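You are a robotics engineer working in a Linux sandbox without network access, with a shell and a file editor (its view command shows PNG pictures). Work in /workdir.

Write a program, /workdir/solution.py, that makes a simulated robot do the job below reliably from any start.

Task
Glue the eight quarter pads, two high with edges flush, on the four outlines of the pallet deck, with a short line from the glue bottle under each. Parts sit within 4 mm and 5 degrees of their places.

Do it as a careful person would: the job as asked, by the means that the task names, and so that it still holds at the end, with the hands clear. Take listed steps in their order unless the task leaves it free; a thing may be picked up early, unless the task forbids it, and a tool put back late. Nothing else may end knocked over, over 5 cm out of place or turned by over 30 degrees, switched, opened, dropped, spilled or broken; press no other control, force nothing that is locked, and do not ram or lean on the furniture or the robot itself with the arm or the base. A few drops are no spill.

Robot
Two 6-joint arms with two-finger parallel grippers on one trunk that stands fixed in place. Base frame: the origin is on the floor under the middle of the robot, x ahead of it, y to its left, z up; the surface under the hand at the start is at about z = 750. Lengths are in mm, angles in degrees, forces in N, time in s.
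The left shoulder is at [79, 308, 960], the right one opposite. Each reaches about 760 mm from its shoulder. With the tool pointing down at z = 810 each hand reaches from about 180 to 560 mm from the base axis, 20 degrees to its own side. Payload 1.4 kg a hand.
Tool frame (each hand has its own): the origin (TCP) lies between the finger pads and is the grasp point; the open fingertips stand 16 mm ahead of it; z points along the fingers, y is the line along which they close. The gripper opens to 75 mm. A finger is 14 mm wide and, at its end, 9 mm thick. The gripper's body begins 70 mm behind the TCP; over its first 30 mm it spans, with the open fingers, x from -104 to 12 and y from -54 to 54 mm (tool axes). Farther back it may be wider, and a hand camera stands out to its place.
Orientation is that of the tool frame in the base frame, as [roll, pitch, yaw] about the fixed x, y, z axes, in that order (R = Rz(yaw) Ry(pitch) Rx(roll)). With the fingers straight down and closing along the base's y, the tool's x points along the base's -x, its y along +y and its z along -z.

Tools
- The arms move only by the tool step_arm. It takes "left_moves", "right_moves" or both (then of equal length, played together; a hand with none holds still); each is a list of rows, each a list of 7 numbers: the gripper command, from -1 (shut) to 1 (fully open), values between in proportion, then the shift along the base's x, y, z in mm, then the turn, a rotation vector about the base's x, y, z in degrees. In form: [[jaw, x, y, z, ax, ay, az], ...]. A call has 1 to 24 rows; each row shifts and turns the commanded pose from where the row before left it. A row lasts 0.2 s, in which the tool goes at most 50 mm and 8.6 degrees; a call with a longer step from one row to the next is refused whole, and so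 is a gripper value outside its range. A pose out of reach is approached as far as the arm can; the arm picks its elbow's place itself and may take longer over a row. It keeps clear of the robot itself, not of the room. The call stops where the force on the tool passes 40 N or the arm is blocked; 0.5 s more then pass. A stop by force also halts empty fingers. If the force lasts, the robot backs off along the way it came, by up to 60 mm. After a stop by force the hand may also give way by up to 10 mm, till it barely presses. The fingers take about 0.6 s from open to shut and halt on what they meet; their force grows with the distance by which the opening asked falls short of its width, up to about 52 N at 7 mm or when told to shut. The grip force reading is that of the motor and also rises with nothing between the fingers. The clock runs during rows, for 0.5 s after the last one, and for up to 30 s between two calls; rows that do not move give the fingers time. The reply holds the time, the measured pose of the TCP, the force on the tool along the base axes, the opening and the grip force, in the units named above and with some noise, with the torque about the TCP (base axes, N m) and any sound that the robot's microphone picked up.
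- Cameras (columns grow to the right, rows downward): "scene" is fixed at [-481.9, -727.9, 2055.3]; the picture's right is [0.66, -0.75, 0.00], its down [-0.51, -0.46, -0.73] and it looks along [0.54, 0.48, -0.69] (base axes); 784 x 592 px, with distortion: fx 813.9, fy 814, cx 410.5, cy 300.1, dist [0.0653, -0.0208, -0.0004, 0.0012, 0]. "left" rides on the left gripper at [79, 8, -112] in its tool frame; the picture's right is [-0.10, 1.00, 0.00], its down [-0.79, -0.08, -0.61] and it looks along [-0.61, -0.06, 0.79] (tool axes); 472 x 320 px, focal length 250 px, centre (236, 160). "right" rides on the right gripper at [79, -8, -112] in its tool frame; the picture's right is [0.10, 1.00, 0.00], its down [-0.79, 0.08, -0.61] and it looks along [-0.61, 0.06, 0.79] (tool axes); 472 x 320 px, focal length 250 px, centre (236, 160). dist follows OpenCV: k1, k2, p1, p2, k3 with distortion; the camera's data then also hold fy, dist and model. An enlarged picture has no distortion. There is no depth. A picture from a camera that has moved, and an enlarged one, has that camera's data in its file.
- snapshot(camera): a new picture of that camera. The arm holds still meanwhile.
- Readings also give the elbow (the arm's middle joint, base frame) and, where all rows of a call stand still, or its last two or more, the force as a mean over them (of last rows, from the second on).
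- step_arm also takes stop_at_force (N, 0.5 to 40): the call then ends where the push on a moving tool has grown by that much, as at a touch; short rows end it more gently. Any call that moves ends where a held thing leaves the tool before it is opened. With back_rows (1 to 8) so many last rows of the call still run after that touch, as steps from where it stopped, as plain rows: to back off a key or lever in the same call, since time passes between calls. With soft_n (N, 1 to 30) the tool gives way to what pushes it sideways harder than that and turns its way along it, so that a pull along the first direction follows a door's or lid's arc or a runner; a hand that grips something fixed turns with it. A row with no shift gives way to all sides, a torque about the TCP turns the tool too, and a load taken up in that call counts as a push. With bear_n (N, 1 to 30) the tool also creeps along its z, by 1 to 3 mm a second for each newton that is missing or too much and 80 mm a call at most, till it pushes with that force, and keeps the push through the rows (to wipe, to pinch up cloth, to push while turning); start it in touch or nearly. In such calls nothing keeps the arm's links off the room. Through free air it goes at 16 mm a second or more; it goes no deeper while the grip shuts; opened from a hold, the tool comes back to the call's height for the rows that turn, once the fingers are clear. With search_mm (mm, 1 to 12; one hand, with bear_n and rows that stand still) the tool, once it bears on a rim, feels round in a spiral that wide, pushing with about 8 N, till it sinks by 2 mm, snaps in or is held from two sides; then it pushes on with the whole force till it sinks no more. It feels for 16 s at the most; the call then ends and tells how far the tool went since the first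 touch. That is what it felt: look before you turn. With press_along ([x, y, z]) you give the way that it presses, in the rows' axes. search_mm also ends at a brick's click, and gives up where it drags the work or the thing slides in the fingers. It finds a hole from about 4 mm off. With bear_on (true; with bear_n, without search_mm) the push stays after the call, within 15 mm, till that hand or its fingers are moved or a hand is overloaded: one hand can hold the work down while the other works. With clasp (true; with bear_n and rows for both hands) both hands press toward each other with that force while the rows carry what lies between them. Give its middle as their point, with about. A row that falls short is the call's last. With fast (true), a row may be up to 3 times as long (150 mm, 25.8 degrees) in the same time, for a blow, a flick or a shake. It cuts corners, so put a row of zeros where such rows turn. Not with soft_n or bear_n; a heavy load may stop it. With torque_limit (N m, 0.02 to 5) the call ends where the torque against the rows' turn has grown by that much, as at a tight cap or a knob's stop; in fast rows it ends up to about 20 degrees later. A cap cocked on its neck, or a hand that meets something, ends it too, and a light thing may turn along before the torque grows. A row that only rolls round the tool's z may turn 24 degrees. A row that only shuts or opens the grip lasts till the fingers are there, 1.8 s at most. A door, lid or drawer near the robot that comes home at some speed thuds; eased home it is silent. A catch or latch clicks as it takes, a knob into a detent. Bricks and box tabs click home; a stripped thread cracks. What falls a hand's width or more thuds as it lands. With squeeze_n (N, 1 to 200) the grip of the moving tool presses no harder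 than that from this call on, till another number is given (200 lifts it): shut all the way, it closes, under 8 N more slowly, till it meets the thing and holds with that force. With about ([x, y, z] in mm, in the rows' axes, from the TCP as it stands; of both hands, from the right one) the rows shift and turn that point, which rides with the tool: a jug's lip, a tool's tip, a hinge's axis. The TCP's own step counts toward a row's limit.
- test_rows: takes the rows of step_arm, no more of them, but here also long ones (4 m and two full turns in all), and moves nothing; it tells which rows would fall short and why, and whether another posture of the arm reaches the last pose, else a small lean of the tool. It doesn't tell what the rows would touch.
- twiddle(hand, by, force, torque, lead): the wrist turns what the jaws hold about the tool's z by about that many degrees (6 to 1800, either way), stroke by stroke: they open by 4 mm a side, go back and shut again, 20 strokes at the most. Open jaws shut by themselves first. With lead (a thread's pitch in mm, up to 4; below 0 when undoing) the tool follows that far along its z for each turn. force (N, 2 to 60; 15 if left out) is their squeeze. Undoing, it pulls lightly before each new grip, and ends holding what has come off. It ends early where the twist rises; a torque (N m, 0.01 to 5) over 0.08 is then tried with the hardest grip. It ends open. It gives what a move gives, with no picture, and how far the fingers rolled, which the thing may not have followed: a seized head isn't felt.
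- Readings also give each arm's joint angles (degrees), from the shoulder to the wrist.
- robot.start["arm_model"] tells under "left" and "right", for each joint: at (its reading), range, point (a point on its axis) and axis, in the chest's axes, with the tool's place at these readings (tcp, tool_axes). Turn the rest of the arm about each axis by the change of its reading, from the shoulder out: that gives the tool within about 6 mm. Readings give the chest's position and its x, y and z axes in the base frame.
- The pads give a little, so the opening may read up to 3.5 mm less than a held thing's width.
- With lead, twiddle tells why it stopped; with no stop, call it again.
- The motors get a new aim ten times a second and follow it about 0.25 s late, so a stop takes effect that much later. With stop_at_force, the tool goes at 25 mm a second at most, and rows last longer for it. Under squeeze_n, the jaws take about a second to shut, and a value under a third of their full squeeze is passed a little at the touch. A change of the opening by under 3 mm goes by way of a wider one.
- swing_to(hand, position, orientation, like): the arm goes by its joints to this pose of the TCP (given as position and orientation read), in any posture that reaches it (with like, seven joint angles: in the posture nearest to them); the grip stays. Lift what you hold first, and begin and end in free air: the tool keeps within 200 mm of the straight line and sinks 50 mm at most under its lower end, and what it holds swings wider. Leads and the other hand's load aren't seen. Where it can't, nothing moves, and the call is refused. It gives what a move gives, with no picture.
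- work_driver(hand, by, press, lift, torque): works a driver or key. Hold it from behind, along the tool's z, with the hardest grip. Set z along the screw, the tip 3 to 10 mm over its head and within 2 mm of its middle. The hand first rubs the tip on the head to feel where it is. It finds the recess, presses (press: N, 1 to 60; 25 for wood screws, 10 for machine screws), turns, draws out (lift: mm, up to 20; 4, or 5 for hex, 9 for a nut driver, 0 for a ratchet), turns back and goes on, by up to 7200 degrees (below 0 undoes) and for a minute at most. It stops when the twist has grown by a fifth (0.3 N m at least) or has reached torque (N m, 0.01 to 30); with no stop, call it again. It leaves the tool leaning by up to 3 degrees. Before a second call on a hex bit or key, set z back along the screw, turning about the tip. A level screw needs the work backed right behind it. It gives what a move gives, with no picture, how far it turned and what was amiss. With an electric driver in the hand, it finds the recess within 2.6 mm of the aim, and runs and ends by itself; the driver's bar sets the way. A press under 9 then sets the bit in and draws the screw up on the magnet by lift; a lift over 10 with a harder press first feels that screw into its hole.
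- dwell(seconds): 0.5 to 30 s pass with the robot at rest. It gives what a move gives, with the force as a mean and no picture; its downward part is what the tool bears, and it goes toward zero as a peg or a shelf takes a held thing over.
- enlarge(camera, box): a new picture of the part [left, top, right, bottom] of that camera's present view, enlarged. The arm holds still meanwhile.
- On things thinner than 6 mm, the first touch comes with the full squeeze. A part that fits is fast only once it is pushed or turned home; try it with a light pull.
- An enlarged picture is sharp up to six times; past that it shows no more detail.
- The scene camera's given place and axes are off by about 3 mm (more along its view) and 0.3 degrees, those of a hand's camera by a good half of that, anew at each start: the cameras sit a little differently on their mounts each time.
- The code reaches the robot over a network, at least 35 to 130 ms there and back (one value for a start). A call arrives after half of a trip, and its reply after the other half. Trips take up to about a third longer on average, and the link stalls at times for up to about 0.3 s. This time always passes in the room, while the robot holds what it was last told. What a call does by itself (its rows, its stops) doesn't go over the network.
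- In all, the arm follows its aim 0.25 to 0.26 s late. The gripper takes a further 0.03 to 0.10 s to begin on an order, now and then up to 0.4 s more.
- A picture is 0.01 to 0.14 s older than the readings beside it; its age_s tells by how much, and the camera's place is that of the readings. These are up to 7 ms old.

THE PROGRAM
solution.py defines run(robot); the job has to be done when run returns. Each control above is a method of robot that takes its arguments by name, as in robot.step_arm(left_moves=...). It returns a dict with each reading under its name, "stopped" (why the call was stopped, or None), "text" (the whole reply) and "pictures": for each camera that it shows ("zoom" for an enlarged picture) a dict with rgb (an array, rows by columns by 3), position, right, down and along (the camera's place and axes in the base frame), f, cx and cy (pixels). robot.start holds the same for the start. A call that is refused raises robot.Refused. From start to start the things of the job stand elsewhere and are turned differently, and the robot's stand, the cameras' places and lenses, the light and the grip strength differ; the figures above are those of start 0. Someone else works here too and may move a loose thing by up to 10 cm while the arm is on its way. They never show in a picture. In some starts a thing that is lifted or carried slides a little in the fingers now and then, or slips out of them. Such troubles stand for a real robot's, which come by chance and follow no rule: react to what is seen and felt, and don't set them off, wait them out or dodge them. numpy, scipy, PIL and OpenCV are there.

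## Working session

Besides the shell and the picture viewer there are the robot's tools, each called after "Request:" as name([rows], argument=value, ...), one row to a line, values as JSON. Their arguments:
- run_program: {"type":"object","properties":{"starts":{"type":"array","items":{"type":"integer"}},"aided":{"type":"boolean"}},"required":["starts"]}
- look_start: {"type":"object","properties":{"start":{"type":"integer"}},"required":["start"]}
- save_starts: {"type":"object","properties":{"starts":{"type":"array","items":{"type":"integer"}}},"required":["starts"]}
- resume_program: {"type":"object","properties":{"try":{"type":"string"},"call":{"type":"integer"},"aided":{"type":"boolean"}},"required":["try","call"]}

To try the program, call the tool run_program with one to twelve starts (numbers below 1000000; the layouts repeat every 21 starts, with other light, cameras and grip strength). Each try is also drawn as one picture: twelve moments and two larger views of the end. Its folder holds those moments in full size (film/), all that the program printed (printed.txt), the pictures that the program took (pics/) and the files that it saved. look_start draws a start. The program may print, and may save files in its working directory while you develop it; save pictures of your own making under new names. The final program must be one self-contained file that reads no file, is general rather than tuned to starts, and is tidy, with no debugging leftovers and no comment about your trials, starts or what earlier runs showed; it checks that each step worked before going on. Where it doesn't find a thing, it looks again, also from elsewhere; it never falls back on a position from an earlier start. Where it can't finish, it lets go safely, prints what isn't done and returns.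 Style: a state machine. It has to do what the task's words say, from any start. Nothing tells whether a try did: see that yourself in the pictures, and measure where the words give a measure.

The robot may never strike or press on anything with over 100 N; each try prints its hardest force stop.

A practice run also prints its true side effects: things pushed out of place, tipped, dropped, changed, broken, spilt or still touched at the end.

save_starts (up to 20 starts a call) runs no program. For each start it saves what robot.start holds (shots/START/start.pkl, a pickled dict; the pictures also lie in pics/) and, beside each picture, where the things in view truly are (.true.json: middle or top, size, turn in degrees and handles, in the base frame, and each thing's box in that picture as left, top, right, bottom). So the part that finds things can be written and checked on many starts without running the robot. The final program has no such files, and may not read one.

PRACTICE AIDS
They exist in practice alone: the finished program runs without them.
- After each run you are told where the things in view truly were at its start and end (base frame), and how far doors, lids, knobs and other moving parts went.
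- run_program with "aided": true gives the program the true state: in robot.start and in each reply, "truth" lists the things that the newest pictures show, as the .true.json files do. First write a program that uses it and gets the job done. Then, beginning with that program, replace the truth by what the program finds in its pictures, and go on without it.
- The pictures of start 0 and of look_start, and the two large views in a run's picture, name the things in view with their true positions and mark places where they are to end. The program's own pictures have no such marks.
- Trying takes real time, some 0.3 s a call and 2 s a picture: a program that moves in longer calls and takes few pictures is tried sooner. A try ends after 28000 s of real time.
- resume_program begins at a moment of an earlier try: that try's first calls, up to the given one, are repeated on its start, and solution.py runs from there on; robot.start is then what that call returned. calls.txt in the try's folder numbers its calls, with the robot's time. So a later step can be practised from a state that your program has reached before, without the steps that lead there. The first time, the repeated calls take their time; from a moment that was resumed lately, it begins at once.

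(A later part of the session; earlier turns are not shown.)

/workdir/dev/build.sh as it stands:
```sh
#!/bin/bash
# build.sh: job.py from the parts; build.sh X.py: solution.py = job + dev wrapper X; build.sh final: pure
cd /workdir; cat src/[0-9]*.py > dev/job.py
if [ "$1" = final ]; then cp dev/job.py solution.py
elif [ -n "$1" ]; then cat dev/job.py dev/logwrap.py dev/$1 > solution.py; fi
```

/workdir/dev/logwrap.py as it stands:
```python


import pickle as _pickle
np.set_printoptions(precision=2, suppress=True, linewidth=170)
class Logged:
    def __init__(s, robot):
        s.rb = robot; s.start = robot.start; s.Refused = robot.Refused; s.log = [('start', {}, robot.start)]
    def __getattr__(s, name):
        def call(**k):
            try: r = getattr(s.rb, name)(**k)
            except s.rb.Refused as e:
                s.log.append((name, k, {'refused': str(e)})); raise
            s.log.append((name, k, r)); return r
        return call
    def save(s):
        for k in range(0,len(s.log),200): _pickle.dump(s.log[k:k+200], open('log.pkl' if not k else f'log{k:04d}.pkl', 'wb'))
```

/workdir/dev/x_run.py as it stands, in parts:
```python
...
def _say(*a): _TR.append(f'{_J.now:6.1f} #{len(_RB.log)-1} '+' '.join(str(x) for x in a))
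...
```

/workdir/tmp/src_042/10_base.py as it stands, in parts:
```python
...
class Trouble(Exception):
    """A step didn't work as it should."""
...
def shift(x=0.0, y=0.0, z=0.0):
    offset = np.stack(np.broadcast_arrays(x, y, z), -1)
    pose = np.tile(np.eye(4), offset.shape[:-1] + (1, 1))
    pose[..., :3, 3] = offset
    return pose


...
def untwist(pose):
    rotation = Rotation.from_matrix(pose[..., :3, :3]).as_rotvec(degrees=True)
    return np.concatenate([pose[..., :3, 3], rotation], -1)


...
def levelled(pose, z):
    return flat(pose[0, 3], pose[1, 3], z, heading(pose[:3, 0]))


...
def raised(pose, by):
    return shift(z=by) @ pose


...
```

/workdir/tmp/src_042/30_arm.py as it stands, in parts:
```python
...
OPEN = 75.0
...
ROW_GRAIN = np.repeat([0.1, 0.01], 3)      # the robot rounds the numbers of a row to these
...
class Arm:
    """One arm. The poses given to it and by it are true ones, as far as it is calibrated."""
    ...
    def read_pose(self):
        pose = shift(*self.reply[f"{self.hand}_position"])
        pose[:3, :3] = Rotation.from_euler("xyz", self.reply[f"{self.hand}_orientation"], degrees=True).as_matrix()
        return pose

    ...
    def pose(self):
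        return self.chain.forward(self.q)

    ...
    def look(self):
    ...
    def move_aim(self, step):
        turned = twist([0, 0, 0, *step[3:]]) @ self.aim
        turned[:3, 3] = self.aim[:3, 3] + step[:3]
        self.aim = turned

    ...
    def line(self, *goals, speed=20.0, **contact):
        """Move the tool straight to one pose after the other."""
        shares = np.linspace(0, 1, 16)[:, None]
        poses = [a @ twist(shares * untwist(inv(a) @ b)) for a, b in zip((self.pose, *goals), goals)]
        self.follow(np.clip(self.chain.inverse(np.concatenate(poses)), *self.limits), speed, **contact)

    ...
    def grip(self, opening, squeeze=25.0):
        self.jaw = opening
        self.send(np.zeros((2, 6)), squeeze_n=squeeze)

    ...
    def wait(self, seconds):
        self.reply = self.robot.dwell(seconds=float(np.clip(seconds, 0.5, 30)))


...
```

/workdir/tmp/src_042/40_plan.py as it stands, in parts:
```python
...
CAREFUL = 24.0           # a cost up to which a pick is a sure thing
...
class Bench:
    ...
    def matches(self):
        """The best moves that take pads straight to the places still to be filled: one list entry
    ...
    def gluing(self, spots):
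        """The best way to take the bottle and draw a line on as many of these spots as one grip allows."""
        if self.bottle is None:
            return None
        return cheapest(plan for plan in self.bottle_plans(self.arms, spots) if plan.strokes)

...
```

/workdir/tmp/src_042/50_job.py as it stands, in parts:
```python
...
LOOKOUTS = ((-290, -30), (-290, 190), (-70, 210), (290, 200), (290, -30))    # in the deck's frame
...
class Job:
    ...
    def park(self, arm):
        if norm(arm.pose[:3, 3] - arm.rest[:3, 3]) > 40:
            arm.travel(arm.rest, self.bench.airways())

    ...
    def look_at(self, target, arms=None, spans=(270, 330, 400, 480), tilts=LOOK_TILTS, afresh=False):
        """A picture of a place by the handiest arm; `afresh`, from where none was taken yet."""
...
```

```bash
cd /workdir/dev; cat > x_dropper.py <<'E'

# test harness: open the fingers at a chosen moment of a carry
_DROP=dict(thing=None,at=0,clock=0,n=0)
_send=Arm.send
def _dsend(s,steps,**o):
    d=_DROP
    if s.holding and s.holding==d['thing'] and norm(steps[:,:3],axis=1).sum()>8 and (s.pose@s.in_hand)[2,3]+np.cumsum(steps[:,2]).max()>(800 if s.holding=='bottle' else 785):
        if d['clock']+len(steps)>d['at']:
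            k=int(d['at']-d['clock']);d['thing']=None;d['n']+=1
            rows=np.vstack([steps,np.zeros((2,6))])[:k+2];rows=np.round(rows/ROW_GRAIN)*ROW_GRAIN
            if k>22: _send(s,rows[:k-22],**o);rows=rows[k-22:];k=22
            jaws=[-1.0]*k+[2*(s.opening+12)/OPEN-1]*2
            s.reply=s.robot.step_arm(**{f'{s.hand}_moves':[[j,*r] for j,r in zip(jaws,rows.tolist())]})
            for r in rows: s.move_aim(r)
            _say('  DROPPED',s.holding,untwist(s.pose@s.in_hand)[:3].round())
            _send(s,np.zeros((2,6)));s.aim,s.adrift=s.read_pose(),s.adrift or False
            s.aim=s.aim if s.reply['stopped'] else _AIM(s,rows)
            raise Trouble('dropped by the harness')
        d['clock']+=len(steps)
    _send(s,steps,**o)
E
python - <<'E'
s=open('/workdir/dev/x_dropper.py').read()
s=s.replace("""            _send(s,np.zeros((2,6)));s.aim,s.adrift=s.read_pose(),s.adrift or False
            s.aim=s.aim if s.reply['stopped'] else _AIM(s,rows)
""","""            _send(s,np.zeros((2,6)))
""")
s+="Arm.send=_dsend\n"
open('/workdir/dev/x_dropper.py','w').write(s)
E
cat > x_dropdata.py <<'E'

def main(J):
    rng=np.random.default_rng(int(abs(_RB.start['left_force'][0]*1000)+abs(_RB.start['right_position'][0]*10)))
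    while J.state.__name__!='plan': J.state=J.state()
    b=J.bench
    def attempt(states,thing,at,target):
        _DROP.update(thing=thing,at=at,clock=0);n=_DROP['n']
        try:
            st=states
            while st.__name__ not in ('plan','lower_pad','return_bottle'): st=st()
        except Trouble as e: pass
        a=J.arm
        if _DROP['n']==n:
            if not a.holding: return
            _say('  DROPPED at the end',a.holding);a.grip(68.0)
        where=a.pose@a.in_hand;a.holding=a.in_hand=None;J.landing=None
        a.look();a.grip(OPEN);a.line(raised(a.pose,50.0))
        if thing=='bottle':
            a.wait(5)
            for x,y in ((0,60),*LOOKOUTS): J.look_at(b.frame@shift(x,y,20.0),spans=(330,400,480))
        else:
            for _ in range(2): J.look_at(levelled(where,790.0),afresh=True)
    for k in range(5):
        b.daring=CAREFUL;moves=[m for m in b.matches()[:4] if m]
        if not moves: break
        J.task=moves[rng.integers(len(moves))];attempt(J.pick,'pad',rng.uniform(3,36),None)
    J.task=b.gluing([b.spots[i] for i in rng.permutation(4)[:1]])
    attempt(J.take_bottle,'bottle',rng.uniform(6,26),None)
    for a in J.arms: J.park(a)
E
cat x_run.py x_dropper.py x_dropdata.py > x_tmp.py; ./build.sh x_tmp.py
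```

```text
(no output)
```

Request:
run_program(starts=[1,2,5,6,21,25,29,32], aided=true)

```text
start 1: the program ran to its end; ended at 360 s after 175 calls; force stops 0; side effects: none; picture: runs/043_start1/film.png
truly, at the start (base frame, mm): quarter pad middle [310.0, -164.0, 765.0], turned -19.0 degrees; quarter pad middle [299.0, 409.0, 765.0], turned -85.0 degrees; quarter pad middle [423.0, -177.0, 765.0], turned -88.0 degrees; quarter pad middle [377.0, 374.0, 765.0], turned -86.0 degrees; quarter pad middle [534.0, -126.0, 765.0], turned -118.0 degrees; quarter pad middle [619.0, 269.0, 765.0], turned -87.0 degrees; quarter pad middle [637.0, -94.0, 765.0], turned 86.0 degrees; quarter pad middle [497.0, 416.0, 765.0], turned 115.0 degrees; short wall middle [314.0, 655.0, 808.0], turned -90.0 degrees; short wall middle [347.0, 655.0, 808.0], turned -90.0 degrees; white divider middle [380.0, 655.0, 800.0], turned -90.0 degrees; long wall middle [413.0, 655.0, 808.0], turned -90.0 degrees; long wall middle [446.0, 655.0, 808.0], turned -90.0 degrees; corner post middle [545.0, 590.0, 821.0], turned 180.0 degrees; corner protector middle [445.0, -452.0, 830.0], turned 10.0 degrees; pallet deck middle [415.0, 120.0, 765.0], turned -90.0 degrees
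truly, at the end (base frame, mm): quarter pad middle [351.0, -80.0, 770.0], turned 31.0 degrees; quarter pad middle [333.0, 377.0, 788.0], turned -134.0 degrees; quarter pad middle [425.0, -177.0, 765.0], turned -88.0 degrees; quarter pad middle [377.0, 374.0, 765.0], turned -86.0 degrees; quarter pad middle [456.0, 35.0, 788.0], turned -90.0 degrees; quarter pad middle [619.0, 269.0, 765.0], turned -87.0 degrees; quarter pad middle [637.0, -94.0, 765.0], turned 86.0 degrees; quarter pad middle [358.0, 207.0, 788.0], turned 90.0 degrees; short wall middle [314.0, 655.0, 808.0], turned -90.0 degrees; short wall middle [347.0, 655.0, 808.0], turned -90.0 degrees; corner protector middle [445.0, -452.0, 830.0], turned 10.0 degrees; white divider middle [380.0, 655.0, 800.0], turned -90.0 degrees; long wall middle [413.0, 655.0, 808.0], turned -90.0 degrees; long wall middle [446.0, 655.0, 808.0], turned -90.0 degrees; skew-cut single-ply offcut middle [572.0, -642.0, 925.0], turned 51.0 degrees; corner post middle [545.0, 590.0, 821.0], turned 180.0 degrees
cpu 38 time 360

start 2: the program ran to its end; ended at 327 s after 177 calls; force stops 0; side effects: pl pad3 on the floor; picture: runs/043_start2/film.png
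truly, at the start (base frame, mm): quarter pad middle [310.0, -187.0, 765.0], turned 136.0 degrees; quarter pad middle [307.0, 505.0, 765.0], turned 40.0 degrees; quarter pad middle [423.0, -108.0, 765.0], turned -85.0 degrees; quarter pad middle [425.0, 451.0, 765.0], turned -105.0 degrees; quarter pad middle [502.0, -101.0, 765.0], turned -88.0 degrees; quarter pad middle [607.0, 195.0, 765.0], turned -67.0 degrees; quarter pad middle [614.0, -50.0, 765.0], turned -172.0 degrees; quarter pad middle [601.0, 424.0, 765.0], turned 33.0 degrees; corner protector middle [445.0, -402.0, 830.0], turned 10.0 degrees; short wall middle [314.0, 705.0, 808.0], turned -90.0 degrees; short wall middle [347.0, 705.0, 808.0], turned -90.0 degrees; white divider middle [380.0, 705.0, 800.0], turned -90.0 degrees; long wall middle [413.0, 705.0, 808.0], turned -90.0 degrees; long wall middle [446.0, 705.0, 808.0], turned -90.0 degrees; pallet deck middle [415.0, 170.0, 765.0], turned -90.0 degrees; corner post middle [545.0, 640.0, 821.0], turned 180.0 degrees
truly, at the end (base frame, mm): quarter pad middle [352.0, 85.0, 818.0], turned -90.0 degrees; quarter pad middle [307.0, 505.0, 765.0], turned 40.0 degrees; quarter pad middle [420.0, 427.0, 765.0], turned -118.0 degrees; quarter pad middle [352.0, 85.0, 788.0], turned -89.0 degrees; quarter pad middle [480.0, 258.0, 788.0], turned -90.0 degrees; quarter pad middle [614.0, -50.0, 765.0], turned -172.0 degrees; quarter pad middle [601.0, 424.0, 765.0], turned 33.0 degrees; short wall middle [314.0, 705.0, 808.0], turned -90.0 degrees; corner protector middle [445.0, -402.0, 830.0], turned 10.0 degrees; short wall middle [347.0, 705.0, 808.0], turned -90.0 degrees; white divider middle [380.0, 705.0, 800.0], turned -90.0 degrees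; long wall middle [413.0, 705.0, 808.0], turned -90.0 degrees; long wall middle [446.0, 705.0, 808.0], turned -90.0 degrees; skew-cut single-ply offcut middle [572.0, -592.0, 925.0], turned 51.0 degrees; corner post middle [545.0, 640.0, 821.0], turned 180.0 degrees
cpu 41 time 327

start 5: the program ran to its end; ended at 367 s after 186 calls; force stops 0; side effects: pl pad6 on the floor; picture: runs/043_start5/film.png
truly, at the start (base frame, mm): quarter pad middle [326.0, -95.0, 765.0], turned -95.0 degrees; quarter pad middle [301.0, 478.0, 765.0], turned -55.0 degrees; quarter pad middle [405.0, -49.0, 765.0], turned -92.0 degrees; quarter pad middle [405.0, 458.0, 765.0], turned -96.0 degrees; quarter pad middle [500.0, -33.0, 765.0], turned -114.0 degrees; quarter pad middle [492.0, 491.0, 765.0], turned -79.0 degrees; quarter pad middle [687.0, 4.0, 765.0], turned 171.0 degrees; quarter pad middle [616.0, 464.0, 765.0], turned -96.0 degrees; corner protector middle [445.0, -352.0, 830.0], turned 10.0 degrees; short wall middle [314.0, 755.0, 808.0], turned -90.0 degrees; short wall middle [347.0, 755.0, 808.0], turned -90.0 degrees; white divider middle [380.0, 755.0, 800.0], turned -90.0 degrees; pallet deck middle [415.0, 220.0, 765.0], turned -90.0 degrees; long wall middle [413.0, 755.0, 808.0], turned -90.0 degrees; long wall middle [446.0, 755.0, 808.0], turned -90.0 degrees; corner post middle [545.0, 690.0, 821.0], turned 180.0 degrees
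truly, at the end (base frame, mm): quarter pad middle [355.0, 132.0, 818.0], turned -90.0 degrees; quarter pad middle [286.0, 364.0, 777.0], turned -106.0 degrees; quarter pad middle [405.0, -49.0, 765.0], turned -92.0 degrees; quarter pad middle [361.0, 253.0, 788.0], turned -72.0 degrees; quarter pad middle [355.0, 133.0, 788.0], turned -90.0 degrees; quarter pad middle [687.0, 4.0, 765.0], turned 171.0 degrees; quarter pad middle [616.0, 464.0, 765.0], turned -96.0 degrees; corner protector middle [445.0, -352.0, 830.0], turned 10.0 degrees; foam-tipped glue bottle middle [410.0, 353.0, 794.0], turned -91.0 degrees; long wall middle [446.0, 755.0, 808.0], turned -90.0 degrees; skew-cut single-ply offcut middle [572.0, -542.0, 925.0], turned 51.0 degrees
cpu 44 time 367

start 6: the program ran to its end; ended at 337 s after 173 calls; force stops 0; side effects: none; picture: runs/043_start6/film.png
truly, at the start (base frame, mm): quarter pad middle [283.0, -62.0, 765.0], turned -94.0 degrees; quarter pad middle [312.0, 444.0, 765.0], turned -119.0 degrees; quarter pad middle [438.0, -122.0, 765.0], turned -61.0 degrees; quarter pad middle [414.0, 444.0, 765.0], turned -90.0 degrees; quarter pad middle [649.0, -170.0, 765.0], turned 66.0 degrees; quarter pad middle [498.0, 528.0, 765.0], turned -80.0 degrees; quarter pad middle [686.0, -8.0, 765.0], turned -103.0 degrees; quarter pad middle [599.0, 462.0, 765.0], turned -89.0 degrees; short wall middle [314.0, 705.0, 808.0], turned -90.0 degrees; short wall middle [347.0, 705.0, 808.0], turned -90.0 degrees; white divider middle [380.0, 705.0, 800.0], turned -90.0 degrees; long wall middle [413.0, 705.0, 808.0], turned -90.0 degrees; long wall middle [446.0, 705.0, 808.0], turned -90.0 degrees; corner protector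 middle [445.0, -402.0, 830.0], turned 10.0 degrees; corner post middle [545.0, 640.0, 821.0], turned 180.0 degrees; pallet deck middle [415.0, 170.0, 765.0], turned -90.0 degrees
truly, at the end (base frame, mm): quarter pad middle [353.0, 260.0, 788.0], turned -90.0 degrees; quarter pad middle [314.0, 446.0, 765.0], turned -119.0 degrees; quarter pad middle [384.0, 0.0, 782.0], turned 34.0 degrees; quarter pad middle [371.0, 127.0, 788.0], turned 113.0 degrees; quarter pad middle [649.0, -170.0, 765.0], turned 66.0 degrees; quarter pad middle [502.0, 530.0, 765.0], turned -81.0 degrees; quarter pad middle [686.0, -8.0, 765.0], turned -103.0 degrees; quarter pad middle [599.0, 462.0, 765.0], turned -89.0 degrees; short wall middle [314.0, 705.0, 808.0], turned -90.0 degrees; corner protector middle [445.0, -402.0, 830.0], turned 10.0 degrees; short wall middle [347.0, 705.0, 808.0], turned -90.0 degrees; white divider middle [380.0, 705.0, 800.0], turned -90.0 degrees; long wall middle [413.0, 705.0, 808.0], turned -90.0 degrees; long wall middle [446.0, 705.0, 808.0], turned -90.0 degrees; skew-cut single-ply offcut middle [572.0, -592.0, 925.0], turned 51.0 degrees; corner post middle [545.0, 640.0, 821.0], turned 180.0 degrees
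cpu 36 time 337

start 21: the program ran to its end; ended at 381 s after 191 calls; force stops 0; side effects: pl pad1 on the floor; pl pad3 on the floor; picture: runs/043_start21/film.png
truly, at the start (base frame, mm): quarter pad middle [353.0, -152.0, 765.0], turned 53.0 degrees; quarter pad middle [382.0, 396.0, 765.0], turned -126.0 degrees; quarter pad middle [452.0, -242.0, 765.0], turned 92.0 degrees; quarter pad middle [637.0, 153.0, 765.0], turned 180.0 degrees; quarter pad middle [550.0, -166.0, 765.0], turned -70.0 degrees; quarter pad middle [515.0, 412.0, 765.0], turned 123.0 degrees; quarter pad middle [694.0, -111.0, 765.0], turned 11.0 degrees; quarter pad middle [634.0, 294.0, 765.0], turned 85.0 degrees; short wall middle [364.0, 655.0, 808.0], turned -90.0 degrees; short wall middle [397.0, 655.0, 808.0], turned -90.0 degrees; white divider middle [430.0, 655.0, 800.0], turned -90.0 degrees; long wall middle [463.0, 655.0, 808.0], turned -90.0 degrees; corner protector middle [495.0, -452.0, 830.0], turned 10.0 degrees; long wall middle [496.0, 655.0, 808.0], turned -90.0 degrees; corner post middle [595.0, 590.0, 821.0], turned 180.0 degrees; pallet deck middle [465.0, 120.0, 765.0], turned -90.0 degrees
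truly, at the end (base frame, mm): quarter pad middle [530.0, 205.0, 788.0], turned -90.0 degrees; quarter pad middle [585.0, 221.0, 790.0], turned 99.0 degrees; quarter pad middle [550.0, -166.0, 765.0], turned -70.0 degrees; quarter pad middle [515.0, 409.0, 765.0], turned 123.0 degrees; quarter pad middle [694.0, -111.0, 765.0], turned 11.0 degrees; quarter pad middle [635.0, 295.0, 765.0], turned 85.0 degrees; short wall middle [364.0, 655.0, 808.0], turned -90.0 degrees; short wall middle [397.0, 655.0, 808.0], turned -90.0 degrees; white divider middle [430.0, 655.0, 800.0], turned -90.0 degrees; long wall middle [463.0, 655.0, 808.0], turned -90.0 degrees; corner protector middle [495.0, -452.0, 830.0], turned 10.0 degrees; long wall middle [496.0, 655.0, 808.0], turned -90.0 degrees
cpu 43 time 381

start 25: the program ran to its end; ended at 316 s after 169 calls; force stops 0; side effects: none; picture: runs/043_start25/film.png
truly, at the start (base frame, mm): quarter pad middle [646.0, 306.0, 765.0], turned 137.0 degrees; quarter pad middle [23.0, 619.0, 765.0], turned -43.0 degrees; quarter pad middle [547.0, 155.0, 765.0], turned -82.0 degrees; quarter pad middle [88.0, 496.0, 765.0], turned -90.0 degrees; quarter pad middle [434.0, 128.0, 765.0], turned -52.0 degrees; quarter pad middle [215.0, 758.0, 765.0], turned 5.0 degrees; quarter pad middle [640.0, 438.0, 765.0], turned -29.0 degrees; quarter pad middle [478.0, 603.0, 765.0], turned 97.0 degrees; pallet deck middle [315.0, 414.0, 765.0], turned -45.0 degrees; corner post middle [74.0, 837.0, 821.0], turned -135.0 degrees; foam-tipped glue bottle middle [506.0, 477.0, 839.0], turned -45.0 degrees; long wall middle [-65.0, 791.0, 808.0], turned -45.0 degrees; short wall middle [-112.0, 744.0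, 808.0], turned -45.0 degrees; white divider middle [-88.0, 767.0, 800.0], turned -45.0 degrees; long wall middle [-42.0, 814.0, 808.0], turned -45.0 degrees; short wall middle [-135.0, 721.0, 808.0], turned -45.0 degrees
truly, at the end (base frame, mm): quarter pad middle [646.0, 306.0, 765.0], turned 137.0 degrees; quarter pad middle [384.0, 475.0, 788.0], turned -149.0 degrees; quarter pad middle [542.0, 156.0, 765.0], turned -82.0 degrees; quarter pad middle [302.0, 527.0, 788.0], turned -45.0 degrees; quarter pad middle [338.0, 306.0, 788.0], turned -45.0 degrees; quarter pad middle [215.0, 758.0, 765.0], turned 5.0 degrees; quarter pad middle [640.0, 438.0, 765.0], turned -29.0 degrees; quarter pad middle [478.0, 603.0, 765.0], turned 97.0 degrees; pallet deck middle [315.0, 414.0, 765.0], turned -45.0 degrees; foam-tipped glue bottle middle [439.0, 385.0, 794.0], turned 43.0 degrees; corner post middle [74.0, 837.0, 821.0], turned -135.0 degrees; long wall middle [-65.0, 791.0, 808.0], turned -45.0 degrees; long wall middle [-42.0, 814.0, 808.0], turned -45.0 degrees; short wall middle [-112.0, 744.0, 808.0], turned -45.0 degrees; white divider middle [-88.0, 767.0, 800.0], turned -45.0 degrees; short wall middle [-135.0, 721.0, 808.0], turned -45.0 degrees
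cpu 22 time 316

start 29: the program ran to its end; ended at 340 s after 171 calls; force stops 0; side effects: none; picture: runs/043_start29/film.png
truly, at the start (base frame, mm): quarter pad middle [360.0, -286.0, 765.0], turned 21.0 degrees; quarter pad middle [357.0, 260.0, 765.0], turned 56.0 degrees; quarter pad middle [465.0, -266.0, 765.0], turned -85.0 degrees; quarter pad middle [493.0, 265.0, 765.0], turned -118.0 degrees; quarter pad middle [561.0, -244.0, 765.0], turned -70.0 degrees; quarter pad middle [620.0, 282.0, 765.0], turned -137.0 degrees; quarter pad middle [676.0, -210.0, 765.0], turned 131.0 degrees; quarter pad middle [651.0, 114.0, 765.0], turned -14.0 degrees; short wall middle [364.0, 555.0, 808.0], turned -90.0 degrees; short wall middle [397.0, 555.0, 808.0], turned -90.0 degrees; white divider middle [430.0, 555.0, 800.0], turned -90.0 degrees; long wall middle [463.0, 555.0, 808.0], turned -90.0 degrees; long wall middle [496.0, 555.0, 808.0], turned -90.0 degrees; corner protector middle [495.0, -552.0, 830.0], turned 10.0 degrees; corner post middle [595.0, 490.0, 821.0], turned 180.0 degrees; corner post middle [595.0, 550.0, 821.0], turned 90.0 degrees
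truly, at the end (base frame, mm): quarter pad middle [360.0, -286.0, 765.0], turned 21.0 degrees; quarter pad middle [355.0, 261.0, 765.0], turned 56.0 degrees; quarter pad middle [406.0, -65.0, 788.0], turned -90.0 degrees; quarter pad middle [493.0, 265.0, 765.0], turned -118.0 degrees; quarter pad middle [404.0, -70.0, 818.0], turned -90.0 degrees; quarter pad middle [530.0, 194.0, 792.0], turned 171.0 degrees; quarter pad middle [676.0, -210.0, 765.0], turned 131.0 degrees; quarter pad middle [651.0, 114.0, 765.0], turned -14.0 degrees; short wall middle [364.0, 555.0, 808.0], turned -90.0 degrees; short wall middle [397.0, 555.0, 808.0], turned -90.0 degrees; white divider middle [430.0, 555.0, 800.0], turned -90.0 degrees; corner protector middle [495.0, -552.0, 830.0], turned 10.0 degrees; long wall middle [463.0, 555.0, 808.0], turned -90.0 degrees; long wall middle [496.0, 555.0, 808.0], turned -90.0 degrees
cpu 38 time 340

start 32: the program ran to its end; ended at 358 s after 184 calls; force stops 0; side effects: none; picture: runs/043_start32/film.png
truly, at the start (base frame, mm): quarter pad middle [319.0, -272.0, 765.0], turned -99.0 degrees; quarter pad middle [329.0, 371.0, 765.0], turned 99.0 degrees; quarter pad middle [422.0, -178.0, 765.0], turned -89.0 degrees; quarter pad middle [420.0, 310.0, 765.0], turned -84.0 degrees; quarter pad middle [524.0, -165.0, 765.0], turned -93.0 degrees; quarter pad middle [603.0, 236.0, 765.0], turned -66.0 degrees; quarter pad middle [687.0, -168.0, 765.0], turned -95.0 degrees; quarter pad middle [572.0, 372.0, 765.0], turned -59.0 degrees; short wall middle [314.0, 605.0, 808.0], turned -90.0 degrees; short wall middle [347.0, 605.0, 808.0], turned -90.0 degrees; white divider middle [380.0, 605.0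, 800.0], turned -90.0 degrees; long wall middle [413.0, 605.0, 808.0], turned -90.0 degrees; long wall middle [446.0, 605.0, 808.0], turned -90.0 degrees; corner post middle [545.0, 540.0, 821.0], turned 180.0 degrees; corner protector middle [445.0, -502.0, 830.0], turned 10.0 degrees; corner post middle [545.0, 600.0, 821.0], turned 90.0 degrees
truly, at the end (base frame, mm): quarter pad middle [319.0, -272.0, 765.0], turned -99.0 degrees; quarter pad middle [348.0, 350.0, 765.0], turned 73.0 degrees; quarter pad middle [422.0, -178.0, 765.0], turned -89.0 degrees; quarter pad middle [395.0, 265.0, 778.0], turned -125.0 degrees; quarter pad middle [477.0, -18.0, 788.0], turned -90.0 degrees; quarter pad middle [469.0, 161.0, 788.0], turned -93.0 degrees; quarter pad middle [687.0, -168.0, 765.0], turned -95.0 degrees; quarter pad middle [384.0, 169.0, 801.0], turned 133.0 degrees; short wall middle [314.0, 605.0, 808.0], turned -90.0 degrees; short wall middle [347.0, 605.0, 808.0], turned -90.0 degrees; white divider middle [380.0, 605.0, 800.0], turned -90.0 degrees; corner protector middle [445.0, -502.0, 830.0], turned 10.0 degrees; long wall middle [413.0, 605.0, 808.0], turned -90.0 degrees; long wall middle [446.0, 605.0, 808.0], turned -90.0 degrees; corner post middle [545.0, 540.0, 821.0], turned 180.0 degrees; corner post middle [545.0, 600.0, 821.0], turned 90.0 degrees
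cpu 47 time 358
```

```bash
cd /workdir; ls; ls runs | tail -20; wc -l src/*; cat dev/build.sh
```

```text
dev
pics
runs
shots
solution.py
src
start0
tmp
042_start78
042_start79
042_start80
042_start81
042_start82
042_start83
042_start84
042_start85
042_start86
042_start87
042_start88
042_start89
043_start1
043_start2
043_start21
043_start25
043_start29
043_start32
043_start5
043_start6
   251 src/10_base.py
   410 src/20_vision.py
   348 src/30_arm.py
   522 src/40_plan.py
   528 src/50_job.py
  2059 total
#!/bin/bash
# build.sh: job.py from the parts; build.sh X.py: solution.py = job + dev wrapper X; build.sh final: pure
cd /workdir; cat src/[0-9]*.py > dev/job.py
if [ "$1" = final ]; then cp dev/job.py solution.py
elif [ -n "$1" ]; then cat dev/job.py dev/logwrap.py dev/$1 > solution.py; fi
```

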